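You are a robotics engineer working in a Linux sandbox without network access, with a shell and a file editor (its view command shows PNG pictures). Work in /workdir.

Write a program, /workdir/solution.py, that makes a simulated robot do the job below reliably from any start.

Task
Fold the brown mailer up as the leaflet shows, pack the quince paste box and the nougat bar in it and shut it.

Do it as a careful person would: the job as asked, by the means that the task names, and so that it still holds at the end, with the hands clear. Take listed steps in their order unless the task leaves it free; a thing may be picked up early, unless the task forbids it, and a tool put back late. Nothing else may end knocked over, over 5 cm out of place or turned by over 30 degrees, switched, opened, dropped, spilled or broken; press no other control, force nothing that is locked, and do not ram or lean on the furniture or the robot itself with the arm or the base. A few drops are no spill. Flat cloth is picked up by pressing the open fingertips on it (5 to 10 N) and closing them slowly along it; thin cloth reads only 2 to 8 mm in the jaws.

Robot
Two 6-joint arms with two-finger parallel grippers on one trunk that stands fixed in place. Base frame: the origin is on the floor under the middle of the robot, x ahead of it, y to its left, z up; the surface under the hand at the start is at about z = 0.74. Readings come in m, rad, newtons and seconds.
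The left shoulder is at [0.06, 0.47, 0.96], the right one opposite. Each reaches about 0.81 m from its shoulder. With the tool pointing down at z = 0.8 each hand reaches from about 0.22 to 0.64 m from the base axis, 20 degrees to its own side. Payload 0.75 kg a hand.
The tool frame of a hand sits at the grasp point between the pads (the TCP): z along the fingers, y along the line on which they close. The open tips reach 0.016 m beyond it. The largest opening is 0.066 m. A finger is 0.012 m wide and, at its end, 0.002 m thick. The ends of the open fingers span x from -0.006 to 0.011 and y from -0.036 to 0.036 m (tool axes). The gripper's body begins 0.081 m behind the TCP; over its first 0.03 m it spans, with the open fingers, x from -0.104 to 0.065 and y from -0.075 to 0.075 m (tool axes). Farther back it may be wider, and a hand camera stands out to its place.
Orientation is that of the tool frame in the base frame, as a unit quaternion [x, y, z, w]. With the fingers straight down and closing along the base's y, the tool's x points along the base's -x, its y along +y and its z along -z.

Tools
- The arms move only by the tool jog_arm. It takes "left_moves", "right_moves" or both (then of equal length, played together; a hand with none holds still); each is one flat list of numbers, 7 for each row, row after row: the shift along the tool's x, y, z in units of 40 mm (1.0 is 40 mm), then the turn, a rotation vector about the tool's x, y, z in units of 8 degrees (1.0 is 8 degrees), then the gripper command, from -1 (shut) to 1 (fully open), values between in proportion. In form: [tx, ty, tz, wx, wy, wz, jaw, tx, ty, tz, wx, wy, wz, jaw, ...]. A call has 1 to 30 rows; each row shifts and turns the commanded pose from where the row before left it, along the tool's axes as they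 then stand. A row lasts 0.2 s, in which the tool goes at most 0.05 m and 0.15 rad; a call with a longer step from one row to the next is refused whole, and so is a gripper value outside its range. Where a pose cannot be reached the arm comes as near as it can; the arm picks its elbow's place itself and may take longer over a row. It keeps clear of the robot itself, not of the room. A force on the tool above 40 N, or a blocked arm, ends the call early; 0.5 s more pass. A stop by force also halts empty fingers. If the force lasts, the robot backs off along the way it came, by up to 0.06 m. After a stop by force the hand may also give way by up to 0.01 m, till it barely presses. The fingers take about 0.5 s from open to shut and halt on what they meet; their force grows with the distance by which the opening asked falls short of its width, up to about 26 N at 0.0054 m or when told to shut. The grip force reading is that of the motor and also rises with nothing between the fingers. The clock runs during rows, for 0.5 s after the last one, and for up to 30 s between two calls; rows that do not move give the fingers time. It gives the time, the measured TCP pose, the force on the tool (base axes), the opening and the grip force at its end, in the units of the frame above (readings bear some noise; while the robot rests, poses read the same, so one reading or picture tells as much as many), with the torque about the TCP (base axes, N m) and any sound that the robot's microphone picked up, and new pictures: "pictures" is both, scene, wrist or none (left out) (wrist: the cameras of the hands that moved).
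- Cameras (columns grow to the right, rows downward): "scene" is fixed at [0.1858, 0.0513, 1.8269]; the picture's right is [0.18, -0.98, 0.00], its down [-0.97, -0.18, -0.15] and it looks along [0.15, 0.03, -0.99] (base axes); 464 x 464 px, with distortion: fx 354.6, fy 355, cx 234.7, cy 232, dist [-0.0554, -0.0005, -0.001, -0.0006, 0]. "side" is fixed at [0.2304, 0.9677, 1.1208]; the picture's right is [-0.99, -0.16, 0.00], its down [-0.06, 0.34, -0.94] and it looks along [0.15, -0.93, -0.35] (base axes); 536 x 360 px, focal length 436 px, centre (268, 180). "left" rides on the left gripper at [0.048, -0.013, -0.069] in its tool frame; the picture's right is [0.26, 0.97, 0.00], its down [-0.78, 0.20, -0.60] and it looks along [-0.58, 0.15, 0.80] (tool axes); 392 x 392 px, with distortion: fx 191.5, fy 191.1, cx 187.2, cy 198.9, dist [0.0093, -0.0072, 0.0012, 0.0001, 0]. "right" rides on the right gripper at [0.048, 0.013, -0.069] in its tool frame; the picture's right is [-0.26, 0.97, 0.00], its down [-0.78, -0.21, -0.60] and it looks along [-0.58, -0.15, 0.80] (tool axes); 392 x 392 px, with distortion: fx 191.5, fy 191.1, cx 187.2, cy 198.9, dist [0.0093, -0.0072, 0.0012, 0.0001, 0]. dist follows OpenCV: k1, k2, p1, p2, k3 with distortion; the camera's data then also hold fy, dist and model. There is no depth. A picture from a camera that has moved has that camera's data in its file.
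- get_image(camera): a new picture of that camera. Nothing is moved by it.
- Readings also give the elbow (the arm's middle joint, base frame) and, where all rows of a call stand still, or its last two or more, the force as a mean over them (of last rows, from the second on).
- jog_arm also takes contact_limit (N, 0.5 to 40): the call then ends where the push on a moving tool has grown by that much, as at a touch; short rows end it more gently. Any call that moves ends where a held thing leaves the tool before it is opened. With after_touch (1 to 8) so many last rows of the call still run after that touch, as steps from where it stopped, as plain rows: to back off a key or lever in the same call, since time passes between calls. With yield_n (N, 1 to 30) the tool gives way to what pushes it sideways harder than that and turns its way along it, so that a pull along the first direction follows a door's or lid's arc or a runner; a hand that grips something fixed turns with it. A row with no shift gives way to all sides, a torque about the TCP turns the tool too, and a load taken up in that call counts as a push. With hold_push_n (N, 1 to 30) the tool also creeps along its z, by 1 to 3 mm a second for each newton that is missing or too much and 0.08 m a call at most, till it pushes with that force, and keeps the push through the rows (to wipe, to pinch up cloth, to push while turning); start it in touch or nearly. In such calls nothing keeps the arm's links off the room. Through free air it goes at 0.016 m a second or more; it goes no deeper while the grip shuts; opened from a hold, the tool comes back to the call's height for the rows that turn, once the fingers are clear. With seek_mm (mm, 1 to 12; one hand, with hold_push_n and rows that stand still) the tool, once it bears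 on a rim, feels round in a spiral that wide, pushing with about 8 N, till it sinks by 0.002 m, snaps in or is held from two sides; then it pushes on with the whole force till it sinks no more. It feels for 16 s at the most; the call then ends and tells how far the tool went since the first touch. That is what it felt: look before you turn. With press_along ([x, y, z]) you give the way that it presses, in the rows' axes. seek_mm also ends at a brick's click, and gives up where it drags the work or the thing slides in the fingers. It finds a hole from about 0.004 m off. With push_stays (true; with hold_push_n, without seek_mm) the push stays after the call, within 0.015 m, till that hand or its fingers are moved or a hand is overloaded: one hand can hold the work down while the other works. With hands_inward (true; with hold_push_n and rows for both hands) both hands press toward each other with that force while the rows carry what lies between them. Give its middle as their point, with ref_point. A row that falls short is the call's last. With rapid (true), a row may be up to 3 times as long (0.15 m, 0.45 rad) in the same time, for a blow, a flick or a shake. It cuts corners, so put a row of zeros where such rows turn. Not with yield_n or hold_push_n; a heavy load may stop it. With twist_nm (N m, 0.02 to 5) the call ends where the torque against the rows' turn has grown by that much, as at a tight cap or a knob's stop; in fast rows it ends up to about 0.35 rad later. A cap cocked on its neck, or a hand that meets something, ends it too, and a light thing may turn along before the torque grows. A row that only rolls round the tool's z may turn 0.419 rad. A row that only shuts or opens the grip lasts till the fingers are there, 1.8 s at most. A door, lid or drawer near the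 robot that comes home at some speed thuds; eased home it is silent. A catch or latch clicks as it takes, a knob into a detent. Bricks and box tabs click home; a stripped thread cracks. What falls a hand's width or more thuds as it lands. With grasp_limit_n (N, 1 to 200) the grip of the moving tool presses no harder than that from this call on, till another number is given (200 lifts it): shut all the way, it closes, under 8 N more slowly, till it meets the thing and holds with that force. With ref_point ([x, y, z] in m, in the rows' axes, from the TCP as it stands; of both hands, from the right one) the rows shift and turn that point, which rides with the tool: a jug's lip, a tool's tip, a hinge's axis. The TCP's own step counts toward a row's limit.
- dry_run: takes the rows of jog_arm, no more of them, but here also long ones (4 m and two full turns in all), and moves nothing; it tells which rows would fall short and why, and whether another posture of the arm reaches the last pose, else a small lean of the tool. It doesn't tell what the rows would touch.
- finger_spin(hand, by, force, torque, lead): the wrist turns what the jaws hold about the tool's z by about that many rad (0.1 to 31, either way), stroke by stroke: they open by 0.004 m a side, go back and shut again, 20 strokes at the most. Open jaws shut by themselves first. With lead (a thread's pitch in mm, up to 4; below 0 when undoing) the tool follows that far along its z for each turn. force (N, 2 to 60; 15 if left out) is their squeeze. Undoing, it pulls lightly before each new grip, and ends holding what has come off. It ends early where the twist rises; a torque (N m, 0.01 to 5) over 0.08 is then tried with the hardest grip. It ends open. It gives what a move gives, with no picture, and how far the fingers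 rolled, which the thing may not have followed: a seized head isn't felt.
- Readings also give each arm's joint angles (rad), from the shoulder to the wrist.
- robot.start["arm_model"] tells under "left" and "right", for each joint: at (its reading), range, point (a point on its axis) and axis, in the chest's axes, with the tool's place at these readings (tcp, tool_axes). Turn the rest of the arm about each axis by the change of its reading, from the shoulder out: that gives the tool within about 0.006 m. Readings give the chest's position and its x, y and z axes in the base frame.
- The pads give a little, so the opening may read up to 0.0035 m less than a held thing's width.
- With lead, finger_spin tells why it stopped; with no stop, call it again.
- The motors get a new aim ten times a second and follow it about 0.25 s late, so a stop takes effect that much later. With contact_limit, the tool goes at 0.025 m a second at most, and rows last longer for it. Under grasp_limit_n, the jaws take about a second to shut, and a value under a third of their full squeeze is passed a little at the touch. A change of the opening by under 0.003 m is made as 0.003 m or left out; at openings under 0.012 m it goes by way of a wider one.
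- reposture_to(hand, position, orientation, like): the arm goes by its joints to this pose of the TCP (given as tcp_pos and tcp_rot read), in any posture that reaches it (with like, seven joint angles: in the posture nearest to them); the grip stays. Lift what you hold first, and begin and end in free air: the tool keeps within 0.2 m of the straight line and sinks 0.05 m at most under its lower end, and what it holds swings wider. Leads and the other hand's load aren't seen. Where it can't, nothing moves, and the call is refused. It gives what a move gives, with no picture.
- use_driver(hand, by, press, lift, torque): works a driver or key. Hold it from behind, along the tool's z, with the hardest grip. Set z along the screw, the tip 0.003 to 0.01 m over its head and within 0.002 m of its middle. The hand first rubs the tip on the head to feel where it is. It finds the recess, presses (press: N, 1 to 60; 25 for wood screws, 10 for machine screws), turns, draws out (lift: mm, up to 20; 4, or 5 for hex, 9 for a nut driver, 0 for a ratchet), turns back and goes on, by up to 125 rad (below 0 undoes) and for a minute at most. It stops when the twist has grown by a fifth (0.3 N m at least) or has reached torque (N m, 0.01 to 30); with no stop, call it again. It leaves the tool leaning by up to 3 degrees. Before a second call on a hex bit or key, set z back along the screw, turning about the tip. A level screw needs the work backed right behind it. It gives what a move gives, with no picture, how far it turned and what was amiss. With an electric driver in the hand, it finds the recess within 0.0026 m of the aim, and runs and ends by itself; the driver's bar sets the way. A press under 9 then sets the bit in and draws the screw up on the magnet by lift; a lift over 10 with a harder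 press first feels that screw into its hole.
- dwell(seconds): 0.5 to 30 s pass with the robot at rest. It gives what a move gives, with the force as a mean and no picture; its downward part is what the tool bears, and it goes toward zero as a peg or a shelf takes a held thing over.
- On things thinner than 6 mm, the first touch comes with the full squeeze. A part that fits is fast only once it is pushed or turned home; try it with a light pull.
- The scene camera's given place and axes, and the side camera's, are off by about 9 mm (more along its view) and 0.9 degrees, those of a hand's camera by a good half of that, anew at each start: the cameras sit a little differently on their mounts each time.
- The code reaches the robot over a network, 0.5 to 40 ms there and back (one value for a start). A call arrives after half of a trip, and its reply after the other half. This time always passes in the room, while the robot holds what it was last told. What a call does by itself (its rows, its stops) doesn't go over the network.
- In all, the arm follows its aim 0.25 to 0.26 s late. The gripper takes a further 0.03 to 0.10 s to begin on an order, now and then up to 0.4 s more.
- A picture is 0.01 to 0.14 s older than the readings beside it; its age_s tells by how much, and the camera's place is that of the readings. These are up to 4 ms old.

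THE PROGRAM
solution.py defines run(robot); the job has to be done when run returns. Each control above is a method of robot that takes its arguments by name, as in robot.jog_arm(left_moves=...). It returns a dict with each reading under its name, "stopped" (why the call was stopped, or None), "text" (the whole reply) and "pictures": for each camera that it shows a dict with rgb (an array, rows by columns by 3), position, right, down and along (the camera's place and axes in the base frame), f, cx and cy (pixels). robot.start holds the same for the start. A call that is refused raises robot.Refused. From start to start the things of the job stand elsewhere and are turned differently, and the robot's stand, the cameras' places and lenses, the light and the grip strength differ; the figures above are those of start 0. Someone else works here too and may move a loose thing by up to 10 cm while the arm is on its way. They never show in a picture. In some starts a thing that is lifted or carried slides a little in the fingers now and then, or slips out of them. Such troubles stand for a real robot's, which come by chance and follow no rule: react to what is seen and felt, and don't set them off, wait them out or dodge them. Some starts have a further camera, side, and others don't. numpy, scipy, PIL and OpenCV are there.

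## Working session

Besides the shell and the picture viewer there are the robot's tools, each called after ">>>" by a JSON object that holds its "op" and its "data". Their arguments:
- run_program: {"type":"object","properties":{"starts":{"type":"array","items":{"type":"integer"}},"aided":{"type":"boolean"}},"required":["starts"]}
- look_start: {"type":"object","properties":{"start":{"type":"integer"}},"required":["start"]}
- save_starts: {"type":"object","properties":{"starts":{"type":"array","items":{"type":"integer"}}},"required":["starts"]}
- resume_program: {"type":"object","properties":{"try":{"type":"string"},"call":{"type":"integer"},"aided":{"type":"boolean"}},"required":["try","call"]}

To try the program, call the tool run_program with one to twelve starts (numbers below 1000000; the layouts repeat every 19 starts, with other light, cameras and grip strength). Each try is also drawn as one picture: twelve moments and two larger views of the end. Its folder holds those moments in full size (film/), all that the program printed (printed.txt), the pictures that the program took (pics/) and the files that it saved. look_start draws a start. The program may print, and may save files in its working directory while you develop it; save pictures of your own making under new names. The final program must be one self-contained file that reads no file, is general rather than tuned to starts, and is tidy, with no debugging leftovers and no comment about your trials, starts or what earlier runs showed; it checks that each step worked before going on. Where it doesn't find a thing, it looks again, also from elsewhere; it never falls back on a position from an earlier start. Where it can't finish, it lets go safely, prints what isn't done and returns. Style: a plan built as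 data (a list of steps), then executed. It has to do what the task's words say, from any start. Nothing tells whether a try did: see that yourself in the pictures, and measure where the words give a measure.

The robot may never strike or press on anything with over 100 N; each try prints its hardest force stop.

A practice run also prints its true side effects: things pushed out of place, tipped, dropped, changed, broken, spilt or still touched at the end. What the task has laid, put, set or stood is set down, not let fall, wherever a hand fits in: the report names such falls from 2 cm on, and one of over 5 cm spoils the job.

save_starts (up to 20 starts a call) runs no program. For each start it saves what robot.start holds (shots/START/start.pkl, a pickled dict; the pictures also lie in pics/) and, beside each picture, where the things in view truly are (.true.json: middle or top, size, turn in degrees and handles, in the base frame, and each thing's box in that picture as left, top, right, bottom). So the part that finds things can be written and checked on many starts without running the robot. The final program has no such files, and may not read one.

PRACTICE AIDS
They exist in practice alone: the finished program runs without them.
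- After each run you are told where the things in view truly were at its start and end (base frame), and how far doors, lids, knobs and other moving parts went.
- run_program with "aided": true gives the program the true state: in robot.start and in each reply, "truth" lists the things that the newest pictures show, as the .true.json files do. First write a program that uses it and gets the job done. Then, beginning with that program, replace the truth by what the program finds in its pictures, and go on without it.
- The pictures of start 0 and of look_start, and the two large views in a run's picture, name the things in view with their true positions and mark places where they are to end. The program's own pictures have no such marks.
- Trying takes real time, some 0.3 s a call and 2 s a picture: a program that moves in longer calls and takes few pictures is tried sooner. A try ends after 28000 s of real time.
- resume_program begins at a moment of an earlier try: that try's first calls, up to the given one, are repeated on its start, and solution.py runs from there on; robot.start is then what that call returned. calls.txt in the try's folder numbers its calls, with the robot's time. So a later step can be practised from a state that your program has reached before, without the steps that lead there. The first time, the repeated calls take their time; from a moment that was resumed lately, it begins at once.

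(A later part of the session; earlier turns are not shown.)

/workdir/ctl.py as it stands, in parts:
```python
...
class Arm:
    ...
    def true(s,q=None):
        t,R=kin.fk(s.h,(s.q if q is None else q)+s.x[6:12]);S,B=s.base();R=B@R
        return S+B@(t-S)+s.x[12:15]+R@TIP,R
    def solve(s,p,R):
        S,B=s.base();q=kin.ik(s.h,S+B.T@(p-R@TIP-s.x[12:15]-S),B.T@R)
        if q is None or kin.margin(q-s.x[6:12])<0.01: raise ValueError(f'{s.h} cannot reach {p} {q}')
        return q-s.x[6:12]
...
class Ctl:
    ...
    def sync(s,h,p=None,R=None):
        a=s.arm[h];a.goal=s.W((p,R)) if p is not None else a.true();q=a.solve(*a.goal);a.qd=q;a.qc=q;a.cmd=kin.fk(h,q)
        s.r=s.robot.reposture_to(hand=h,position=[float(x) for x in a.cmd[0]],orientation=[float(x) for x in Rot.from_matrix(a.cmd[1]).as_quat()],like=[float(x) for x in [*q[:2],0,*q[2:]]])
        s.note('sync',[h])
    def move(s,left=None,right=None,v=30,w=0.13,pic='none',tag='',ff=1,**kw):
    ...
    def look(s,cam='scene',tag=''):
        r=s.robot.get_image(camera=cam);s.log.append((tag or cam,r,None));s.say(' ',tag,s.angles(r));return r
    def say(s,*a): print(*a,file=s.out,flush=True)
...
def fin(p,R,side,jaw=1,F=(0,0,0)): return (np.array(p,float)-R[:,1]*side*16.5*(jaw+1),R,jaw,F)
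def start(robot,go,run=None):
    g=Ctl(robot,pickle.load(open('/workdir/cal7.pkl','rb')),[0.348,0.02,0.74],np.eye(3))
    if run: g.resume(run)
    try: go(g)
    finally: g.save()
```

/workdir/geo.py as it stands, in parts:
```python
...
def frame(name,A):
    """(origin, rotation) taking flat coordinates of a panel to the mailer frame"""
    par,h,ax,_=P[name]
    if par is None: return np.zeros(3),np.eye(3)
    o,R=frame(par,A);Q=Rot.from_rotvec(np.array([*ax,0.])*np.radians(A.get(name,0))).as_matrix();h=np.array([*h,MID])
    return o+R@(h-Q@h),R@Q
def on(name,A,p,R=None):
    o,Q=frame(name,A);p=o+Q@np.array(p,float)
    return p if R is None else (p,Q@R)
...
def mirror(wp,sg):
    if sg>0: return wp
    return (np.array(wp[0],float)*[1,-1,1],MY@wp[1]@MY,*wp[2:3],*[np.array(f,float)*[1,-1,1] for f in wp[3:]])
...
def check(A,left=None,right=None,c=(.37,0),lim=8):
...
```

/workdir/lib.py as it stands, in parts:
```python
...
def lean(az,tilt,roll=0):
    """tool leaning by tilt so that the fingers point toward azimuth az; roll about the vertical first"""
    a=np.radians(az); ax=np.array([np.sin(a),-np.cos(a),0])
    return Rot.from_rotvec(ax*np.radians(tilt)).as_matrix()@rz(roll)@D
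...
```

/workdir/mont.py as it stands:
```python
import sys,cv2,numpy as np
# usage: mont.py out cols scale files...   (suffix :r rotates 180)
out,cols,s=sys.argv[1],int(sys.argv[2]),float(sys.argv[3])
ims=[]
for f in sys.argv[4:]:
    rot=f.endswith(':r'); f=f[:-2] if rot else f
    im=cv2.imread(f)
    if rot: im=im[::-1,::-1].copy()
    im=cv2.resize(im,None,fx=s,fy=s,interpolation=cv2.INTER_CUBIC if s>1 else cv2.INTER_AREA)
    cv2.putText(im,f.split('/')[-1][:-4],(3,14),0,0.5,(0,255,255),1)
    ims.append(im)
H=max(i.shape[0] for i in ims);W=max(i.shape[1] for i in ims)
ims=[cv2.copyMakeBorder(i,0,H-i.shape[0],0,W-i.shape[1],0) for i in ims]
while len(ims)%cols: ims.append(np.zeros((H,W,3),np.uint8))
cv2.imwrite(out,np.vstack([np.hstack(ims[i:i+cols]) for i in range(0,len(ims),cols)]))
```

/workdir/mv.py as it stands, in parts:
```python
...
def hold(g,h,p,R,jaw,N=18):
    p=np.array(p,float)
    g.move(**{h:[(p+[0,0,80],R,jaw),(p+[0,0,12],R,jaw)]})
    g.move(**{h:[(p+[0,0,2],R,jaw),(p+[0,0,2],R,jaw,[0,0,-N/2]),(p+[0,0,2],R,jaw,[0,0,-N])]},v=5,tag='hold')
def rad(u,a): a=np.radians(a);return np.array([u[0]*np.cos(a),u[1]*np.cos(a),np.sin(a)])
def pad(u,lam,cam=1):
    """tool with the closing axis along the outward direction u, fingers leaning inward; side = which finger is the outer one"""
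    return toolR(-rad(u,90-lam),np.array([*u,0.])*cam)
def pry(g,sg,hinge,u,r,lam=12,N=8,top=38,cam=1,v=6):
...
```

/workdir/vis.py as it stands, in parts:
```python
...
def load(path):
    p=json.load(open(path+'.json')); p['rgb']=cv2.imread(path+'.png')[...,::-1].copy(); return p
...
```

```bash
cd /workdir
cat up.py; cat vis.py; cat flat.py; cat errm3.py; cat mkcal.py; python3 - <<E
import json,glob
names=set()
for f in glob.glob('shots/7/pics/*.true.json'):
    for t in json.load(open(f))['things']:
        if t['name'] not in names:
            names.add(t['name']); print({k:v for k,v in t.items() if k not in('box',)})
E
```

```text
import sys,cv2
# usage: up.py in out scale [x0 y0 x1 y1]
im=cv2.imread(sys.argv[1]); s=float(sys.argv[3])
if len(sys.argv)>4:
    x0,y0,x1,y1=map(int,sys.argv[4:8]); im=im[y0:y1,x0:x1]
cv2.imwrite(sys.argv[2],cv2.resize(im,None,fx=s,fy=s,interpolation=cv2.INTER_CUBIC))
import numpy as np, cv2, json, pickle
from scipy.spatial.transform import Rotation as Rot
from scipy.optimize import least_squares
np.set_printoptions(precision=3,suppress=True,linewidth=160)
def load(path):
    p=json.load(open(path+'.json')); p['rgb']=cv2.imread(path+'.png')[...,::-1].copy(); return p
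def campose(p):
    R=np.array([p['right'],p['down'],p['along']],float).T
    u,_,v=np.linalg.svd(R); return np.array(p['position'],float),u@v
def proj(p,pose,X):
    q=(np.asarray(X)-pose[0])@pose[1]; z=np.maximum(q[...,2],1e-4); x=q[...,0]/z;y=q[...,1]/z
    k1,k2,p1,p2,k3=p.get('dist',[0]*5); r=np.minimum(x*x+y*y,3.0); s=1+r*(k1+r*(k2+r*k3))
    return np.stack([p['cx']+p['f']*(x*s+2*p1*x*y+p2*(r+2*x*x)),p['cy']+p.get('fy',p['f'])*(y*s+p1*(r+2*y*y)+2*p2*x*y)],-1)
def ray(p,pose,uv):
    K=np.array([[p['f'],0,p['cx']],[0,p.get('fy',p['f']),p['cy']],[0,0,1]])
    n=cv2.undistortPoints(np.asarray(uv,float).reshape(-1,1,2),K,np.array(p.get('dist',[0]*5),float)).reshape(-1,2)
    return np.c_[n,np.ones(len(n))]@pose[1].T
def onplane(p,pose,uv,z):
    d=ray(p,pose,uv); return pose[0]+d*((z-pose[0][2])/d[:,2])[:,None]
def ortho(p,pose,c,M,xr,yr,res,z=0.003):
    xs=np.arange(xr[1],xr[0],-res);ys=np.arange(yr[1],yr[0],-res)
    X=np.stack([*np.meshgrid(xs,ys,indexing='ij'),np.full((len(xs),len(ys)),z)],-1)@M.T+c
    uv=proj(p,pose,X).astype(np.float32)
    return cv2.remap(p['rgb'],uv[...,0],uv[...,1],cv2.INTER_CUBIC)
from vis import *
from scipy.ndimage import map_coordinates, gaussian_filter
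HALF=[(-119.2,10),(-119.2,90),(-117,90),(-114,115),(-101,140),(-63,140),(-59.5,136),(-59,91),(-56.5,91),(-56.5,156),(-53,156),(-51,223.5),(-40,223.5),None,(-19,223.5),(19,223.5),None,(40,223.5),(51,223.5),(53,156),(56.5,156),(56.5,91),(59,91),(59.5,136),(63,140),(101,140),(114,115),(117,90),(119.8,90),None,(123.5,92),(128,103),(137,113),(152,125),(167,134),(203,134),(221,82),(229,82),(229,76),(268,76),(277,73),(282.5,68),(285,60),(285,0)]
SLOTS=[[(x0,83),(x0,87),(x1,87),(x1,83),(x0,83)][::-1] for x0,x1 in((-41,-18),(18,41))]
def segs():
    S=[]
    for line in [HALF]+SLOTS:
        for a,b in zip(line,line[1:]):
            if a and b: S.append((a,b))
    return np.array(S,float)
def samples(S,step=4.):
    X=[];N=[];I=[]
    for i,(a,b) in enumerate(S):
        L=np.linalg.norm(b-a)
        if L<5: continue
        t=(b-a)/L;n=np.array([-t[1],t[0]]);k=max(1,int((L-2)/step))
        for u in (np.arange(k)+.5)/k:
            for sg in(1,-1):
                q=a+t*(1+u*(L-2));X.append([q[0],q[1]*sg,3]);N.append([n[0],n[1]*sg,0]);I.append((i,u))
    return np.array(X)/1000,np.array(N,float),np.array(I)
def feat(p):
    rgb=p['rgb'].astype(np.float32)
    L=np.log(rgb@np.array([0.1,0.3,0.6],np.float32)+8)
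    s=cv2.GaussianBlur(rgb,(0,0),1.0)
    warm=((s[...,0]-s[...,2])/(s[...,0]+10)>0.14)&(s[...,0]>45)
    return cv2.GaussianBlur(L,(0,0),0.6),cv2.erode(warm.astype(np.uint8),np.ones((3,3),np.uint8))
def search(p,F,pose,X,N,rng):
    L,ok=F
    uv=proj(p,pose,X);T=np.cross(N,[0,0,1.]);t=proj(p,pose,X+T*1e-3)-uv;t/=np.linalg.norm(t,axis=1)[:,None]+1e-9
    n=np.c_[-t[:,1],t[:,0]];n*=np.sign(((proj(p,pose,X+N*1e-3)-uv)*n).sum(1))[:,None]
    s=np.arange(-rng-1,rng+1.01,0.5)
    pr=0
    for o in(-1,0,1):
        P=uv[:,None]+n[:,None]*s[None,:,None]+t[:,None]*o
        pr=pr+map_coordinates(L,[P[...,1],P[...,0]],order=1,mode='nearest')/3
    g=pr[:,:-2]-pr[:,2:];s=s[1:-1]
    k=np.argmax((np.minimum(g,0.12)+0.05*g)[:,1:-1]*np.exp(-0.5*(s[1:-1]/rng)**2),1)+1;i=np.arange(len(k))
    for _ in range(2): k=np.clip(k+(g[i,k+1]>g[i,k])-(g[i,k-1]>g[i,k]).astype(int),1,len(s)-2)
    a,b,c=g[i,k-1],g[i,k],g[i,k+1];d=s[k]+0.5*np.clip(0.5*(a-c)/np.minimum(a-2*b+c,-1e-6),-1,1)
    q=uv+n*d[:,None];H,W=L.shape
    ins=(q[:,0]>3)&(q[:,0]<W-4)&(q[:,1]>3)&(q[:,1]<H-4)&(((X-pose[0])@pose[1])[:,2]>0.03)
    qi=np.clip(np.round(q-n*2.5).astype(int),0,W-1);qo=np.clip(np.round(q+n*5).astype(int),0,W-1)
    vis=ins&(ok[qi[:,1],qi[:,0]]>0)&(ok[qo[:,1],qo[:,0]]>0)
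    return q,n,vis&(b>0.02),vis
def ap(pose,x): return pose[0]+x[:3],Rot.from_rotvec(x[3:]).as_matrix()@pose[1]
def coarse(p,F,pose,c,M,X,N):
    res=0.002;pad=0.06
    best=(-1,)
    xr=(-0.125-pad,0.29+pad);yr=(-0.23-pad,0.23+pad)
    o=lambda im:ortho({**p,'rgb':im},pose,c,M,xr,yr,res)
    L=cv2.GaussianBlur(o(F[0]),(0,0),1.2);ok=cv2.erode((o(F[1].astype(np.float32))>0.9).astype(np.uint8),np.ones((5,5),np.uint8))
    gx=np.clip(cv2.Sobel(L,cv2.CV_32F,0,1)/8,-.025,.025)*ok;gy=np.clip(cv2.Sobel(L,cv2.CV_32F,1,0)/8,-.025,.025)*ok
    G=np.dstack([gx,gy]).astype(np.float32);m=20
    for a in np.radians(np.arange(-9,9.1,1.5)):
      for sc in(0.88,0.92,0.96,1,1.04,1.08,1.12):
        R=Rot.from_rotvec([0,0,a]).as_matrix();Y=X@R.T*sc;Nn=N@R.T
        T=np.zeros((G.shape[0]-2*m,G.shape[1]-2*m,2),np.float32)
        i=np.round((xr[1]-Y[:,0])/res).astype(int)-m;j=np.round((yr[1]-Y[:,1])/res).astype(int)-m
        k=(i>=0)&(i<T.shape[0])&(j>=0)&(j<T.shape[1]);T[i[k],j[k]]=Nn[k,:2]
        r=cv2.matchTemplate(G,T,cv2.TM_CCORR);u=np.unravel_index(r.argmax(),r.shape)
        if r.max()>best[0]: best=(r.max(),Y-np.array([u[0]-m,u[1]-m,0])*res)
    Y=best[1].copy();Y[:,2]=0.003;uv=proj(p,pose,Y@M.T+c);W=X@M.T+c
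    k=(uv>0).all(1)&(uv<p['rgb'].shape[0]).all(1)
    return ap(pose,least_squares(lambda x:(proj(p,ap(pose,x),W[k])-uv[k]).ravel(),np.zeros(6)).x)
def fit(p,c,M,S=None,pose=None,F=None):
    X,N,I=samples(segs() if S is None else S);F=F or feat(p)
    if pose is None: pose=coarse(p,F,campose(p),c,M,X,N);R=(10,7,5,4,3,2,2)
    else: R=(3,2)
    W=X@M.T+c;Nw=N@M.T
    for rng in R:
        q,n,k,vis=search(p,F,pose,W,Nw,rng)
        if k.sum()<20: return None
        r=least_squares(lambda x:np.r_[((proj(p,ap(pose,x),W[k])-q[k])*n[k]).sum(1),x[:3]*30,x[3:]*5],np.zeros(6),loss='cauchy',f_scale=rng/4)
        pose=ap(pose,r.x)
    e=r.fun[:-6]
    return dict(pose=pose,q=q[k],n=n[k],X=X[k],N=N[k],I=I[k],e=e,good=(abs(e)<0.8).sum(),vis=vis.sum(),J=r.jac)
def draw(p,f,c,M,s=2):
    im=cv2.resize(p['rgb'][...,::-1],None,fx=s,fy=s,interpolation=cv2.INTER_CUBIC)
    X,N,I=samples(segs())
    for u in proj(p,f['pose'],X@M.T+c):
        if abs(u).max()<2000: cv2.circle(im,tuple(np.round((u+.5)*s-.5).astype(int).tolist()),1,(0,0,255),-1)
    return im
if __name__=='__main__':
    import sys
    out={};ims=[]
    for run in sys.argv[1:]:
        L=pickle.load(open(f'runs/{run}/log.pkl','rb'));out[run]=[]
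        for tag,r,cm in L:
            if tag!='cal': continue
            t=[t for t in r['truth'] if t['name']=='brown mailer']
            if t: c=np.array(t[0]['centre'][:2]+[0.74]);M=Rot.from_euler('z',t[0]['yaw']+90,degrees=True).as_matrix()
            h=list(r['pictures'])[0];p=r['pictures'][h];f=fit(p,c,M)
            if f is None: print('fail');continue
            p0=campose(p);dR=f['pose'][1]@p0[1].T;tcp=f['pose'][0]+dR@(np.array(r[h+'_tcp_pos'])-p0[0])
            print(h[0],f['good'],f['vis'],np.median(abs(f['e'])).round(2),((tcp-r[h+'_tcp_pos'])*1000).round(1),np.degrees(Rot.from_matrix(dR).as_rotvec()).round(1))
            out[run].append((h,r,cm,f,c,M));ims.append(draw(p,f,c,M,1))
    pickle.dump(out,open('fits.pkl','wb'))
    cv2.imwrite('v/a.png',np.vstack([np.hstack(ims[i:i+12:3]) for i in(0,12,24)]))
exec(open('errm.py').read().split('for run in out:')[0])
S=np.load('S.npy')
def model(d,x):
    g=d['g'].sum(0)
    dq=x[6:12]+x[12:18]*g/np.array([1,1,.4,.05,.05,1])+x[18:24]*(d['q']-[.9,.6,1.5,0,1.2,.6])+x[24:30]*np.tanh(d['e']/0.002)
    t,R=kin.fk(d['h'],d['q']+dq)
    B=Rot.from_rotvec(x[33:36]).as_matrix();S0=np.array([.06,.47*kin.SG[d['h']],.8]);t=S0+B@(t-S0)+x[30:33];R=B@R
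    return t+R@(d['cam'][0]+x[:3]),R@Rot.from_rotvec(x[3:6]).as_matrix()@d['cam'][1]
for run in out:
  for h in kin.SG:
    its=[it for it in out[run] if it[0]==h and it[3]['good']>0.7*it[3]['vis']]
    Ds=[prep(it) for it in its]
    for d in Ds:
        a=d['f']['pose'];J=d['f']['J'][:-6];Hh=J.T@J/len(J)*20;d['L']=np.linalg.cholesky(Hh+1e-6*np.eye(6)).T
    for name,on in(('off',[]),('grav',[2]),('gain',[2,3]),('dir',[2,4]),('base',[2,5]),('all',[2,3,4,5])):
        sig=np.r_[[.004]*3,[.01]*3,[.03]*6,[.01]*18,[.004]*3,[.01]*3]*np.repeat([1,1]+[1 if i in on else 1e-4 for i in(2,3,4,5)],6)
        def res(z):
            x=z*sig;o=[z*0.5]
            for d in Ds:
                a=model(d,x);b=d['f']['pose'];o.append(d['L']@np.r_[a[0]-b[0],Rot.from_matrix(a[1]@b[1].T).as_rotvec()])
            return np.concatenate(o)
        r=least_squares(res,np.zeros(36));x=r.x*sig
        E=[]
        for d in Ds:
            a=model(d,x);b=d['f']['pose'];t=kin.fk(h,d['q'])[0];dR=b[1]@a[1].T
            E.append(np.r_[(b[0]+dR@(t-a[0])-t)*1000,np.degrees(Rot.from_matrix(dR).as_rotvec())])
        print(run,h,len(Ds),name,round(r.cost,1),'rms',np.sqrt(np.mean(np.square(E),0)))
    print('  cam',x[:3]*1000,np.degrees(x[3:6]),'base',x[30:33]*1000,np.degrees(x[33:]));print('  ',*np.degrees(x[6:30]).reshape(4,6))
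exec(open('errm3.py').read().split('for run in out:\n  for h')[0])
cal={}
for run in out:
  for h in kin.SG:
    Ds=[prep(it) for it in out[run] if it[0]==h and it[3]['good']>0.7*it[3]['vis']]
    for d in Ds:
        J=d['f']['J'][:-6];d['L']=np.linalg.cholesky(J.T@J/len(J)*20+1e-6*np.eye(6)).T
    sig=np.r_[[.004]*3,[.01]*3,[.03]*6,[.01]*18,[.006]*3,[.01]*3]*np.repeat([1,1,1e-4,1e-4,1e-4,1],6)
    def res(z):
        x=z*sig;o=[z*0.5]
        for d in Ds:
            a=model(d,x);b=d['f']['pose'];o.append(d['L']@np.r_[a[0]-b[0],Rot.from_matrix(a[1]@b[1].T).as_rotvec()])
        return np.concatenate(o)
    x=least_squares(res,np.zeros(36)).x*sig
    cal[h]=np.r_[x[:12],x[30:]];print(run,h,cal[h][:3]*1000,np.degrees(cal[h][3:12]),cal[h][12:15]*1000,np.degrees(cal[h][15:]),Ds[0]['cam'])
  pickle.dump(cal,open(f'cal{run[-1]}.pkl','wb'))
{'name': 'brown mailer', 'centre': [0.348, 0.02, 0.741], 'size': [0.186, 0.113, 0.003], 'yaw': -90.0, 'tilt': 0, 'foot_top_z': [0.74, 0.743]}
{'name': 'quince paste box', 'centre': [0.379, -0.353, 0.749], 'size': [0.11, 0.046, 0.019], 'yaw': -91.0, 'tilt': 0, 'foot_top_z': [0.74, 0.759]}
{'name': 'brown mailer inside', 'top': [0.352, 0.02, 0.743], 'size': [0.142, 0.086], 'yaw': -90.0}
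{'name': 'nougat bar', 'centre': [0.384, 0.422, 0.749], 'size': [0.125, 0.034, 0.018], 'yaw': 41.0, 'tilt': 0, 'foot_top_z': [0.74, 0.758]}
{'name': 'brown mailer left inner wall', 'centre': [0.348, 0.214, 0.741], 'handles': [[0.348, 0.237, 0.741]], 'moves': 'turns', 'axis': [1.0, 0.0, 0.0], 'pivot': [0.348, 0.183, 0.741], 'now': 0.0, 'shut_open': [90.0, 0.0]}
{'name': 'brown mailer left wall top', 'centre': [0.348, 0.18, 0.741], 'moves': 'turns', 'axis': [1.0, 0.0, 0.0], 'pivot': [0.348, 0.176, 0.741], 'now': 0.0, 'shut_open': [90.0, 0.0]}
{'name': 'brown mailer left back ear', 'centre': [0.435, 0.135, 0.741], 'handles': [[0.431, 0.154, 0.741]], 'moves': 'turns', 'axis': [1.0, 0.0, 0.0], 'pivot': [0.437, 0.11, 0.741], 'now': 0.0, 'shut_open': [90.0, 0.0]}
{'name': 'brown mailer left outer wall', 'centre': [0.348, 0.145, 0.741], 'moves': 'turns', 'axis': [1.0, 0.0, 0.0], 'pivot': [0.348, 0.113, 0.741], 'now': -0.0, 'shut_open': [90.0, 0.0]}
{'name': 'brown mailer left lid wing', 'centre': [0.523, 0.125, 0.741], 'handles': [[0.534, 0.148, 0.741]], 'moves': 'turns', 'axis': [1.0, 0.0, 0.0], 'pivot': [0.521, 0.102, 0.741], 'now': 0.0, 'shut_open': [90.0, 0.0]}
{'name': 'brown mailer left front ear', 'centre': [0.261, 0.135, 0.741], 'handles': [[0.265, 0.154, 0.741]], 'moves': 'turns', 'axis': [1.0, 0.0, 0.0], 'pivot': [0.259, 0.11, 0.741], 'now': -0.0, 'shut_open': [90.0, 0.0]}
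{'name': 'brown mailer back wall', 'centre': [0.436, 0.02, 0.741], 'moves': 'turns', 'axis': [0.0, -1.0, 0.0], 'pivot': [0.405, 0.02, 0.741], 'now': -0.0, 'shut_open': [90.0, 0.0]}
{'name': 'brown mailer right front ear', 'centre': [0.261, -0.095, 0.741], 'handles': [[0.265, -0.114, 0.741]], 'moves': 'turns', 'axis': [-1.0, 0.0, 0.0], 'pivot': [0.259, -0.07, 0.741], 'now': -0.0, 'shut_open': [90.0, 0.0]}
{'name': 'brown mailer right outer wall', 'centre': [0.348, -0.105, 0.741], 'moves': 'turns', 'axis': [-1.0, 0.0, 0.0], 'pivot': [0.348, -0.073, 0.741], 'now': -0.0, 'shut_open': [90.0, 0.0]}
{'name': 'brown mailer lid', 'centre': [0.522, 0.02, 0.741], 'moves': 'turns', 'axis': [0.0, -1.0, 0.0], 'pivot': [0.468, 0.02, 0.741], 'now': -0.0, 'shut_open': [90.0, 0.0]}
{'name': 'brown mailer right wall top', 'centre': [0.348, -0.14, 0.741], 'moves': 'turns', 'axis': [-1.0, 0.0, 0.0], 'pivot': [0.348, -0.136, 0.741], 'now': 0.0, 'shut_open': [90.0, 0.0]}
{'name': 'brown mailer front wall', 'centre': [0.26, 0.02, 0.741], 'moves': 'turns', 'axis': [0.0, 1.0, 0.0], 'pivot': [0.292, 0.02, 0.741], 'now': 0.0, 'shut_open': [90.0, 0.0]}
```

```bash
cd /workdir; ls runs/002_start0/pics runs/003_start0/pics | head -80; python3 - <<E
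import json,glob
names=set()
for f in glob.glob('shots/*/pics/*.true.json'):
    for t in json.load(open(f))['things']:
        if t['name'] not in names:
            names.add(t['name']); 
            if 'tuck' in t['name'] or 'lid' in t['name'] or 'moves' not in t: print({k:v for k,v in t.items() if k not in('box',)})
E
```

```text
runs/002_start0/pics:
000_left.json
000_left.png
000_right.json
000_right.png
000_scene.json
000_scene.png
000_side.json
000_side.png
004_scene.json
004_scene.png
005_left.json
005_left.png
006_left.json
006_left.png
007_left.json
007_left.png
008_left.json
008_left.png
010_left.json
010_left.png
011_left.json
011_left.png
012_left.json
012_left.png
013_left.json
013_left.png
015_left.json
015_left.png
016_left.json
016_left.png
017_left.json
017_left.png
022_left.json
022_left.png

runs/003_start0/pics:
000_left.json
000_left.png
000_right.json
000_right.png
000_scene.json
000_scene.png
000_side.json
000_side.png
005_side.json
005_side.png
007_side.json
007_side.png
010_side.json
010_side.png
012_side.json
012_side.png
015_left.json
015_left.png
016_left.json
016_left.png
017_left.json
017_left.png
018_left.json
018_left.png
020_left.json
020_left.png
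021_left.json
021_left.png
023_left.json
023_left.png
024_left.json
024_left.png
026_left.json
026_left.png
028_right.json
028_right.png
030_right.json
030_right.png
031_right.json
031_right.png
032_right.json
032_right.png
033_right.json
{'name': 'brown mailer', 'centre': [0.292, 0.019, 0.741], 'size': [0.186, 0.113, 0.003], 'yaw': -89.0, 'tilt': 0, 'foot_top_z': [0.74, 0.743]}
{'name': 'quince paste box', 'centre': [0.309, -0.386, 0.749], 'size': [0.11, 0.046, 0.019], 'yaw': 25.0, 'tilt': 0, 'foot_top_z': [0.74, 0.759]}
{'name': 'brown mailer inside', 'top': [0.296, 0.019, 0.743], 'size': [0.142, 0.086], 'yaw': -89.0}
{'name': 'nougat bar', 'centre': [0.342, 0.415, 0.749], 'size': [0.125, 0.034, 0.018], 'yaw': 145.0, 'tilt': 0, 'foot_top_z': [0.74, 0.758]}
{'name': 'brown mailer right lid wing', 'centre': [0.468, -0.084, 0.741], 'handles': [[0.479, -0.107, 0.741]], 'moves': 'turns', 'axis': [-1.0, -0.01, 0.0], 'pivot': [0.465, -0.061, 0.741], 'now': 0.0, 'shut_open': [90.0, 0.0]}
{'name': 'brown mailer left lid wing', 'centre': [0.466, 0.126, 0.741], 'handles': [[0.477, 0.149, 0.741]], 'moves': 'turns', 'axis': [1.0, 0.01, 0.0], 'pivot': [0.464, 0.103, 0.741], 'now': 0.0, 'shut_open': [90.0, 0.0]}
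{'name': 'brown mailer lid', 'centre': [0.472, -0.03, 0.741], 'moves': 'turns', 'axis': [0.0, -1.0, 0.0], 'pivot': [0.417, -0.03, 0.741], 'now': -0.0, 'shut_open': [90.0, 0.0]}
{'name': 'brown mailer tuck flap', 'centre': [0.555, -0.08, 0.741], 'handles': [[0.575, -0.08, 0.741]], 'moves': 'turns', 'axis': [0.0, -1.0, 0.0], 'pivot': [0.527, -0.08, 0.741], 'now': -0.0, 'shut_open': [90.0, 0.0]}
```

```bash
cd /workdir; python3 mont.py v/a.png 4 0.8 runs/002_start0/pics/00[5-8]_left.png runs/002_start0/pics/01[0-3]_left.png
```

```text
(no output)
```

View /workdir/v/a.png

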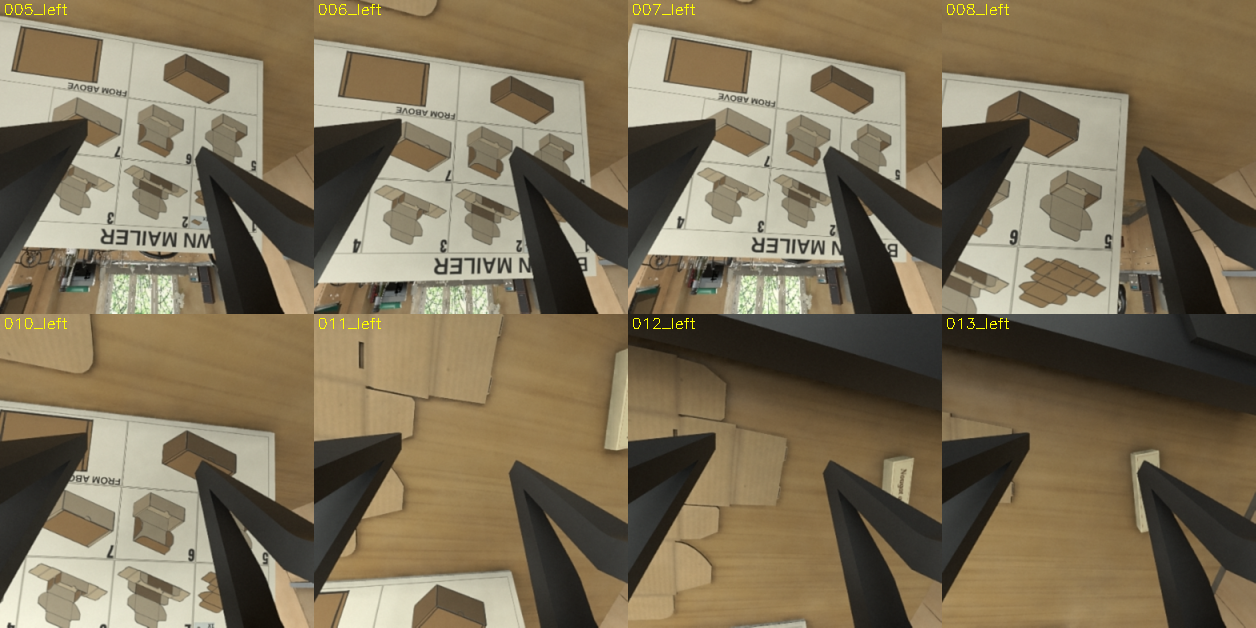

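```bash
cd /workdir; cat runs/015_start7/solution.py; cut -c1-170 runs/015_start7/out.txt; cat runs/015_start7/calls.txt | cut -c1-100 | head -40
```

```text
import sys; sys.path.insert(0,'/workdir')
from mv import *
def run(robot): start(robot,go)
def go(g):
    H=lean(0,12,0)
    g.sync('right',[0,-150,150],H);g.sync('left',[150,200,150],D)
    hold(g,'right',[5,-45,0],H,1,20)
    pry(g,1,(0,93.1),(0,1),128.5,15,4,35)
    pry(g,1,(178,82),(0,1),52.4,12,8,40)
    # scoop the wing
    u=(0,1);o=np.array([180,82,1.5]);A=pad(u,42);f=lambda p,jaw=1,F=(0,0,0):fin(p,A,1,jaw,F)
    g.move(left=[f([180,150,25]),f([180,145,6])],v=15)
    g.move(left=[f([180,140,2]),f([180,122,2])],v=5,tag='under',pic='wrist')
    tip=lambda a:o+rad(u,a)*52-rad(u,48)*15-rad(u,a+90)*1.5
    g.move(left=[f(tip(a)) for a in(20,30,40,48)],v=5,tag='up')
    g.move(left=[f(o+rad(u,48)*r-rad(u,138)*2,j) for r,j in((37,0.3),(15,-.3))],v=5,tag='slide',pic='wrist')
    g.move(left=[(o+rad(u,48)*15,A,j) for j in(-.6,-1,-1,-1)],tag='pinch',pic='wrist')
    g.say('width',g.arm['left'].width,g.r['left_grasp_force'])
    g.look('side')
    R0=frame('wingL',dict(wingL=48))[1].T@A
    for b,l,w in((10,-10,48),(30,-25,45),(60,-40,35),(90,-55,20),(118,-73,0),(100,-60,0),(88,-45,0)):
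        S=dict(back=b,lid=l,wingL=w)
        g.move(left=[(*on('wingL',S,[180,97,1.5],R0),-1)],v=6,w=.06,tag=f'b{b} l{l} w{w}',pic='both')
        g.say('width',g.arm['left'].width)
        if b in(60,118): g.look('side')
    g.move(left=[(*on('wingL',S,[180,97,1.5],R0),1)]*3+[(*on('wingL',S,[180,160,1.5],R0),1)],tag='open',pic='both')
    g.look('side')
2 sync R[-3, -152, 133] e[-2.8, -1.8, -17.4] F[3, 6, -1] | M0 
3 sync L[144, 202, 144] e[-5.7, 2.3, -6.4] F[-6, 4, -1] | M0 
5  R[5, -45, 12] e[-0.1, -0.1, -0.4] F[1, 2, 2] | M0 
6 hold R[4, -46, 3] e[-0.8, -0.9, 0.8] F[4, 6, 25] | M0 
9  L[-1, 199, 22] e[-1.2, -0.6, -0.5] F[0, 0, 2] | M0 
11 in L[2, 190, 9] e[1.9, 0.5, 0.2] F[-5, 8, 7] | M0 
13 press L[2, 190, 9] e[2.1, 0.4, 0.2] F[-5, 8, 6] | M0 
17 lift L[0, 162, 83] e[0.3, -3.7, 1.1] F[1, 0, -4] | M0 
18 off L[-1, 204, 97] e[-0.8, -0.3, -0.1] F[5, -4, -2] | M0 
21  L[179, 113, 20] e[0.9, 0.6, -1.2] F[2, -2, 3] | M0 
23 in L[179, 102, 7] e[1.2, 0.0, -0.2] F[-3, 8, 6] | M0 
25 press L[179, 101, 7] e[1.2, -0.8, -0.3] F[-10, 12, 4] | M[1, 0, 0] y0 t0 
27 lift L[172, 79, 41] e[-5.7, -10.6, 0.9] F[-7, 3, 0] | M[1, -1, 0] y-1 t0 LLW=4
28 off L[179, 116, 56] e[1.2, -0.7, 0.3] F[9, -6, -2] | M[1, -1, 0] y-1 t0 LLW=4
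30  L[180, 121, 27] e[0.1, 0.5, -1.0] F[-6, 2, 2] | M[1, -1, 0] y-1 t0 LLW=4
32 under L[183, 101, 23] e[2.7, 3.6, -0.8] F[-7, 5, 4] | M[1, -1, 0] y-1 t0 LLW=8
34 up L[182, 87, 48] e[1.9, 4.0, -2.2] F[-1, 3, -4] | M[2, -1, 0] y-1 t0 BW=4 LLW=32
36 slide L[181, 87, 17] e[1.2, 2.1, -2.4] F[-7, 4, 3] | M[2, -1, 0] y-1 t0 BW=2 L=2 LLW=33
38 pinch L[180, 89, 13] e[0.1, -2.9, 0.4] F[2, -3, 1] | M[0, -1, 0] y0 t0 L=1 LLW=47
width 0.0018 32.7
   M[0, -1, 0] y0 t0 L=1 LLW=47
39 b10 l-10 w48 L[177, 91, 21] e[-1.8, -0.6, -3.1] F[9, -6, -8] | M[-1, 0, 0] y0 t0 BW=6 L=-4 LLW=48
width 0.0018
40 b30 l-25 w45 L[169, 95, 41] e[-1.1, 2.0, -8.4] F[11, -5, -9] | M[-2, 0, 0] y1 t0 BW=16 L=-5 LLW=46
width 0.0021
42 b60 l-40 w35 L[145, 98, 80] e[3.3, 3.9, -5.4] F[11, -4, -8] | M[-3, 1, 0] y2 t0 BW=40 L=-10 LLW=36
width 0.0028
   M[-3, 1, 0] y2 t0 BW=40 L=-10 LLW=36
45 b90 l-55 w20 L[112, 100, 106] e[8.9, 4.4, 2.9] F[9, -1, 3] | M[-4, 1, 0] y2 t0 BW=61 L=-8 LLW=19
width 0.0049
47 b118 l-73 w0 L[85, 101, 113] e[15.3, 4.0, 12.9] F[4, -4, 10] | M[-4, 1, 0] y2 t0 BW=87 L=-31
width 0.0038
   M[-4, 1, 0] y2 t0 BW=89 L=-34
48 b100 l-60 w0 L[100, 102, 103] e[7.9, 4.7, 0.9] F[-1, 3, 3] | M[-4, 1, 0] y2 t0 BW=83 L=-40
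width 0.0021
49 b88 l-45 w0 L[108, 101, 103] e[5.1, 4.5, -2.6] F[-4, 3, 0] | M[-4, 1, 0] y2 t0 BW=75 L=-30
width 0.0018
52 open L[102, 160, 107] e[-0.9, 0.4, 0.8] F[5, -1, -5] | M[-4, 1, 0] y2 t0 BW=38 LLW=15
   M[-4, 1, 0] y2 t0 BW=38 LLW=15
1 1.6 s reposture_to
2 2.8 s reposture_to
3 4.9 s jog_arm
4 6.2 s jog_arm
5 8.8 s jog_arm
6 11.2 s jog_arm
7 13.3 s jog_arm
8 16.7 s jog_arm
9 18.0 s jog_arm
10 20.6 s jog_arm
11 22.9 s jog_arm
12 25.1 s jog_arm
13 27.1 s jog_arm
14 28.3 s jog_arm
15 30.2 s jog_arm
16 32.0 s jog_arm
17 34.0 s jog_arm
18 36.1 s jog_arm
19 37.6 s jog_arm
20 37.7 s get_image
21 38.6 s jog_arm
22 40.2 s jog_arm
23 42.4 s jog_arm
24 42.4 s get_image
25 44.6 s jog_arm
26 46.6 s jog_arm
27 46.6 s get_image
28 48.0 s jog_arm
29 48.9 s jog_arm
30 51.5 s jog_arm
31 51.6 s get_image
```

View /workdir/runs/015_start7/film.png

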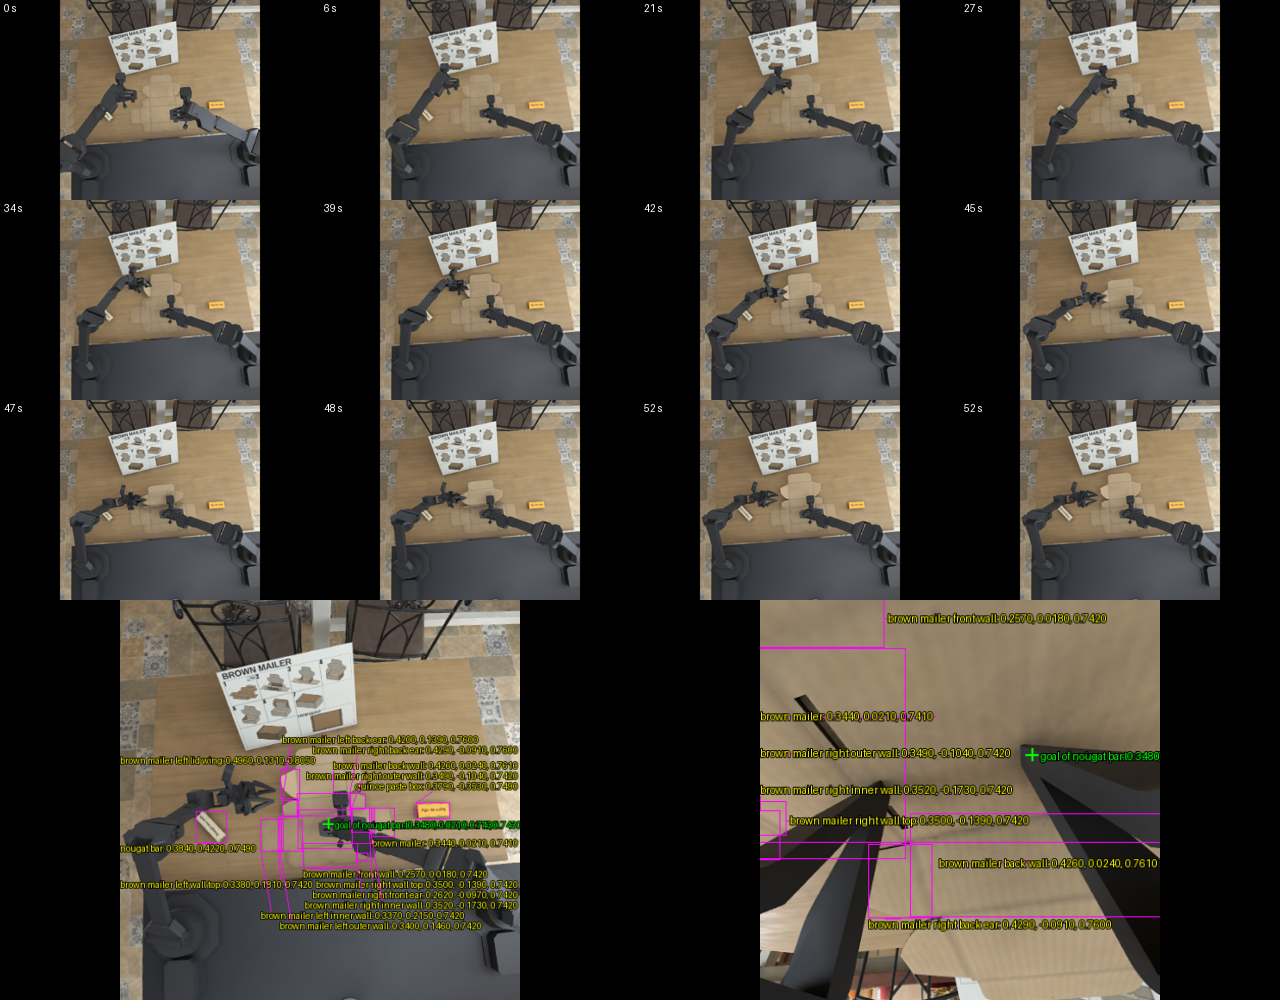

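```bash
cd /workdir
cat >> mv.py <<'E'
KAP=0.03
def el(a): return np.sign(a)*min(abs(a),10+.42*abs(a))
def zforce(b,l,L,cap=14,b0=0):
    """force at the lid point L from its hinge that holds the chain at (b,l)"""
    r=63.3*np.array([np.cos(np.radians(b)),np.sin(np.radians(b))]);d=L*np.array([np.cos(np.radians(b+l)),np.sin(np.radians(b+l))])
    A=np.array([[-(r+d)[1],(r+d)[0]],[-d[1],d[0]]]);F=np.linalg.solve(A,[KAP*180*min(el(b),b-b0),KAP*164*el(l)])
    F*=min(1,cap/np.linalg.norm(F));return np.array([F[0],0,F[1]])
def scoop(g,sg,hinge,u,r,lam=42,cam=1,depth=12):
    h='left' if sg>0 else 'right';mv=lambda wps,**k:g.move(**{h:[mirror(w,sg) for w in wps]},**k)
    A=pad(u,lam,cam);f=lambda p,F=(0,0,0):fin(p,A,cam,1,F);U=rad(u,0);Z=np.array([0,0,1.]);e=np.array([*hinge,0.])+U*r
    mv([f(e+U*16+Z*25),f(e+U*11+Z*6)],v=15)
    mv([f(e+U*6+Z*1.5),f(e-U*depth+Z*1.5)],v=5,tag='under',pic='wrist')
    return f
E
cat > solution.py <<'E'
import sys; sys.path.insert(0,'/workdir')
from mv import *
def run(robot): start(robot,go)
def go(g):
    H=lean(0,0,179)
    g.sync('right',[-15,-100,150],H);g.sync('left',[150,200,150],D)
    hold(g,'right',[-15,-15,0],H,1,20)
    pry(g,1,(182,82),(0,1),52.4,12,8,35)
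    u=(0,1);o=np.array([182,82,1.5]);f=scoop(g,1,(182,82),u,52.4);A=pad(u,42)
    tip=lambda a:o+rad(u,a)*52-rad(u,48)*15-rad(u,a+90)*1.5
    g.move(left=[f(tip(a)) for a in(20,30,40,48)],v=5,tag='up')
    g.move(left=[fin(o+rad(u,48)*r-rad(u,138)*2,A,1,j) for r,j in((37,0.3),(15,-.3))],v=5,tag='slide')
    g.move(left=[(o+rad(u,48)*15,A,j) for j in(-.6,-1,-1,-1)],tag='pinch',pic='wrist')
    R0=frame('wingL',dict(wingL=48))[1].T@A
    for b,l,w in((15,-8,45),(35,-15,35),(60,-20,18),(80,-20,5),(102,-20,0)):
        S=dict(back=b,lid=l,wingL=w)
        g.move(left=[(*on('wingL',S,[182,97,1.5],R0),-1)],v=8,w=.08,tag=f'b{b} l{l} w{w}',pic='wrist')
        g.say('width',g.arm['left'].width)
    g.r=g.robot.dwell(seconds=8);g.look('side')
    S=dict(back=54,lid=-3)
    g.move(left=[(*on('wingL',dict(back=b,lid=l),[182,97,1.5],R0),-1) for b,l in((80,-12),(54,-3))],v=8,w=.08,tag='back')
    g.move(left=[(*on('lid',S,[182,97,1.5],R0),0)]*2+[(*on('lid',S,[185,66,1.5],R0),0)],v=10,tag='open',pic='wrist')
    g.move(left=[(*on('lid',S,[185,66,1.5],R0),j) for j in(-.6,-1,-1)],tag='pinch',pic='wrist')
    for b,l in((50,-15),(58,-35),(72,-52),(90,-62),(106,-66),(122,-68),(135,-72),(148,-75)):
        F=zforce(b,l,65,14,52)
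        g.move(left=[(*on('lid',dict(back=b,lid=l),[185,66,1.5],R0),-1,F)],v=5,w=.05,tag=f'b{b} l{l} F{F.round()}',pic='wrist')
        g.say('width',g.arm['left'].width)
        if b==122:
            g.look('side')
            g.move(right=[([-15,-15,2],H,1),([-25,-15,20],H,1),([-45,-40,80],H,1),([-45,-200,150],H,1)],tag='holder off',pic='wrist')
    g.look('side');g.r=g.robot.dwell(seconds=12);g.look('side')
    g.move(left=[(*on('lid',dict(back=b,lid=l),[185,66,1.5],R0),-1,zforce(b,l,65)*k) for b,l,k in((128,-65,.66),(108,-55,.33),(88,-45,0))],v=8,w=.08,tag='ease',pic='wrist')
    S=dict(back=88,lid=-45)
    g.move(left=[(*on('lid',S,[185,y,1.5],R0),.3) for y in(66,66,66,170)],v=20,tag='open',pic='both')
    g.look('side')
E
python3 - <<E
from mv import *
H=lean(0,0,179);A=pad((0,1),42);R0=frame('wingL',dict(wingL=48))[1].T@A
for b,l in((54,-3),(50,-15),(58,-35),(72,-52),(90,-62),(106,-66),(122,-68),(148,-75)):
    S=dict(back=b,lid=l);print(b,l,zforce(b,l,65,14,52).round(1),check(S,(*on('lid',S,[185,66,1.5],R0),-1),([-15,-15,3],H,1),(.348,.02)))
E
```

```text
54 -3 [-7.4  0.  -9.5] L:m16 q3=89 q456=[108, 77, -106] f+/lid=-2 f+/wingL=-2 f-/lid=-2 f-/wingL=-2 R:m16 q3=63 q456=[0, 64, -119] f+/floor=-0 f+/table=3 f-/floor=-0 f-/table=3 hands f+/cam=80
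50 -15 [-6.   0.  -5.6] L:m11 q3=83 q456=[107, 77, -89] f+/lid=-2 f+/wingL=-2 f-/lid=-2 f-/wingL=-2 R:m16 q3=63 q456=[0, 64, -119] f+/floor=-0 f+/table=3 f-/floor=-0 f-/table=3 hands f-/cam=80
58 -35 [-5.6  0.  -4.4] L:m10 q3=82 q456=[107, 77, -77] f+/lid=-2 f+/wingL=-2 f-/lid=-2 f-/wingL=-2 rail/table=1 R:m16 q3=63 q456=[0, 64, -119] f+/floor=-0 f+/table=3 f-/floor=-0 f-/table=3 hands f-/cam=80
72 -52 [-5.9  0.  -4.7] L:m12 q3=86 q456=[108, 78, -76] f+/lid=-2 f+/wingL=-2 f-/lid=-2 f-/wingL=-2 rail/table=4 R:m16 q3=63 q456=[0, 64, -119] f+/floor=-0 f+/table=3 f-/floor=-0 f-/table=3 hands f+/cam=80
90 -62 [-6.   0.  -6.3] L:m16 q3=93 q456=[109, 78, -87] f+/lid=-2 f+/wingL=-2 f-/lid=-2 f-/wingL=-2 R:m16 q3=63 q456=[0, 64, -119] f+/floor=-0 f+/table=3 f-/floor=-0 f-/table=3 hands f-/body=65
106 -66 [-5.5  0.  -8.3] L:m20 q3=100 q456=[111, 78, -103] f+/lid=-2 f+/wingL=-2 f-/lid=-2 f-/wingL=-2 R:m16 q3=63 q456=[0, 64, -119] f+/floor=-0 f+/table=3 f-/floor=-0 f-/table=3 cam/lid=8 hands f-/body=42
122 -68 [-3.5  0.  -9.8] L:m23 q3=107 q456=[114, 79, -121] f+/lid=-2 f+/wingL=-2 f-/lid=-2 f-/wingL=-2 R:m16 q3=63 q456=[0, 64, -119] f+/floor=-0 f+/table=3 f-/floor=-0 f-/table=3 cam/lid=-6 hands f+/body=42
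148 -75 [ -0.1   0.  -11. ] L:m24 q3=115 q456=[117, 81, -146] f+/lid=-2 f+/wingL=-2 f-/lid=-2 f-/wingL=-2 R:m16 q3=63 q456=[0, 64, -119] f+/floor=-0 f+/back=4 f+/lid=2 f+/table=3 f-/floor=-0 f-/back=2 f-/lid=1 f-/table=3 rail/lid=8 cam/lid=-21 hands f-/rail=10
```

```bash
cd /workdir; sed -i 's/((50,-15),(58,-35),(72,-52),(90,-62),(106,-66),(122,-68),(135,-72),(148,-75))/((57,-15),(68,-35),(80,-50),(96,-60),(114,-66),(130,-70),(148,-75))/; s/if b==122/if b==114/' solution.py
```

```text
(no output)
```

>>> {"op": "run_program", "data": {"starts": [7], "aided": true}}

```text
start 7: the program ran to its end; ended at 82 s after 39 calls; force stops 0; side effects: none; picture: runs/018_start7/film.png
truly, at the start (base frame, m): brown mailer middle [0.348, 0.02, 0.741], turned -90.0 degrees; quince paste box middle [0.379, -0.353, 0.749], turned -91.0 degrees; brown mailer inside top [0.352, 0.02, 0.743], turned -90.0 degrees; nougat bar middle [0.384, 0.422, 0.749], turned 41.0 degrees; brown mailer left inner wall middle [0.348, 0.214, 0.741], turned to 0.0 degrees (shut 90.0, open 0.0); brown mailer left wall top middle [0.348, 0.18, 0.741], turned to 0.0 degrees (shut 90.0, open 0.0); brown mailer left back ear middle [0.435, 0.135, 0.741], turned to 0.0 degrees (shut 90.0, open 0.0); brown mailer left outer wall middle [0.348, 0.145, 0.741], turned to -0.0 degrees (shut 90.0, open 0.0); brown mailer left lid wing middle [0.523, 0.125, 0.741], turned to 0.0 degrees (shut 90.0, open 0.0); brown mailer left front ear middle [0.261, 0.135, 0.741], turned to -0.0 degrees (shut 90.0, open 0.0); brown mailer back wall middle [0.436, 0.02, 0.741], turned to -0.0 degrees (shut 90.0, open 0.0); brown mailer right front ear middle [0.261, -0.095, 0.741], turned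 to -0.0 degrees (shut 90.0, open 0.0); brown mailer right outer wall middle [0.348, -0.105, 0.741], turned to -0.0 degrees (shut 90.0, open 0.0); brown mailer lid middle [0.522, 0.02, 0.741], turned to -0.0 degrees (shut 90.0, open 0.0); brown mailer right wall top middle [0.348, -0.14, 0.741], turned to 0.0 degrees (shut 90.0, open 0.0); brown mailer front wall middle [0.26, 0.02, 0.741], turned to 0.0 degrees (shut 90.0, open 0.0)
truly, at the end (base frame, m): brown mailer middle [0.349, 0.018, 0.741], turned -91.0 degrees; quince paste box middle [0.379, -0.353, 0.749], turned -91.0 degrees; brown mailer inside top [0.353, 0.018, 0.743], turned -91.0 degrees; nougat bar middle [0.384, 0.422, 0.749], turned 41.0 degrees; brown mailer left back ear middle [0.437, 0.132, 0.742], turned to 0.0 degrees (shut 90.0, open 0.0); brown mailer left inner wall middle [0.352, 0.213, 0.742], turned to -0.0 degrees (shut 90.0, open 0.0); brown mailer left wall top middle [0.352, 0.178, 0.742], turned to -0.0 degrees (shut 90.0, open 0.0); brown mailer left lid wing middle [0.525, 0.121, 0.742], turned to 0.1 degrees (shut 90.0, open 0.0); brown mailer left outer wall middle [0.351, 0.143, 0.742], turned to 0.1 degrees (shut 90.0, open 0.0); brown mailer right inner wall middle [0.345, -0.176, 0.742], turned to -0.0 degrees (shut 90.0, open 0.0); brown mailer right wall top middle [0.346, -0.141, 0.742], turned to -0.0 degrees (shut 90.0, open 0.0); brown mailer right outer wall middle [0.346, -0.106, 0.742], turned to 0.0 degrees (shut 90.0, open 0.0); brown mailer right front ear middle [0.26, -0.095, 0.742], turned to 0.0 degrees (shut 90.0, open 0.0); brown mailer back wall middle [0.437, 0.017, 0.742], turned to 0.0 degrees (shut 90.0, open 0.0); brown mailer right back ear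 middle [0.433, -0.098, 0.742], turned to 0.0 degrees (shut 90.0, open 0.0); brown mailer lid middle [0.523, 0.015, 0.742], turned to -0.0 degrees (shut 90.0, open 0.0)
truly, parts that move: brown mailer left inner wall turns from 90 (shut) to 0 (open) degrees: 0 at the start, 0 to 0 on the way, -0 at the end; brown mailer left wall top turns from 90 (shut) to 0 (open) degrees: 0 at the start, 0 to 0 on the way, -0 at the end; brown mailer left back ear turns from 90 (shut) to 0 (open) degrees: 0 at the start, 0 to 0 on the way, 0 at the end; brown mailer left outer wall turns from 90 (shut) to 0 (open) degrees: -0 at the start, -0 to 0.2 on the way, 0.1 at the end; brown mailer left lid wing turns from 90 (shut) to 0 (open) degrees: 0 at the start, -0.2 to 0.1 on the way, 0.1 at the end; brown mailer left front ear turns from 90 (shut) to 0 (open) degrees: -0 at the start, -0 to -0 on the way, 0 at the end; brown mailer back wall turns from 90 (shut) to 0 (open) degrees: -0 at the start, -0 to -0 on the way, 0 at the end; brown mailer right front ear turns from 90 (shut) to 0 (open) degrees: -0 at the start, -0 to -0 on the way, 0 at the end
```

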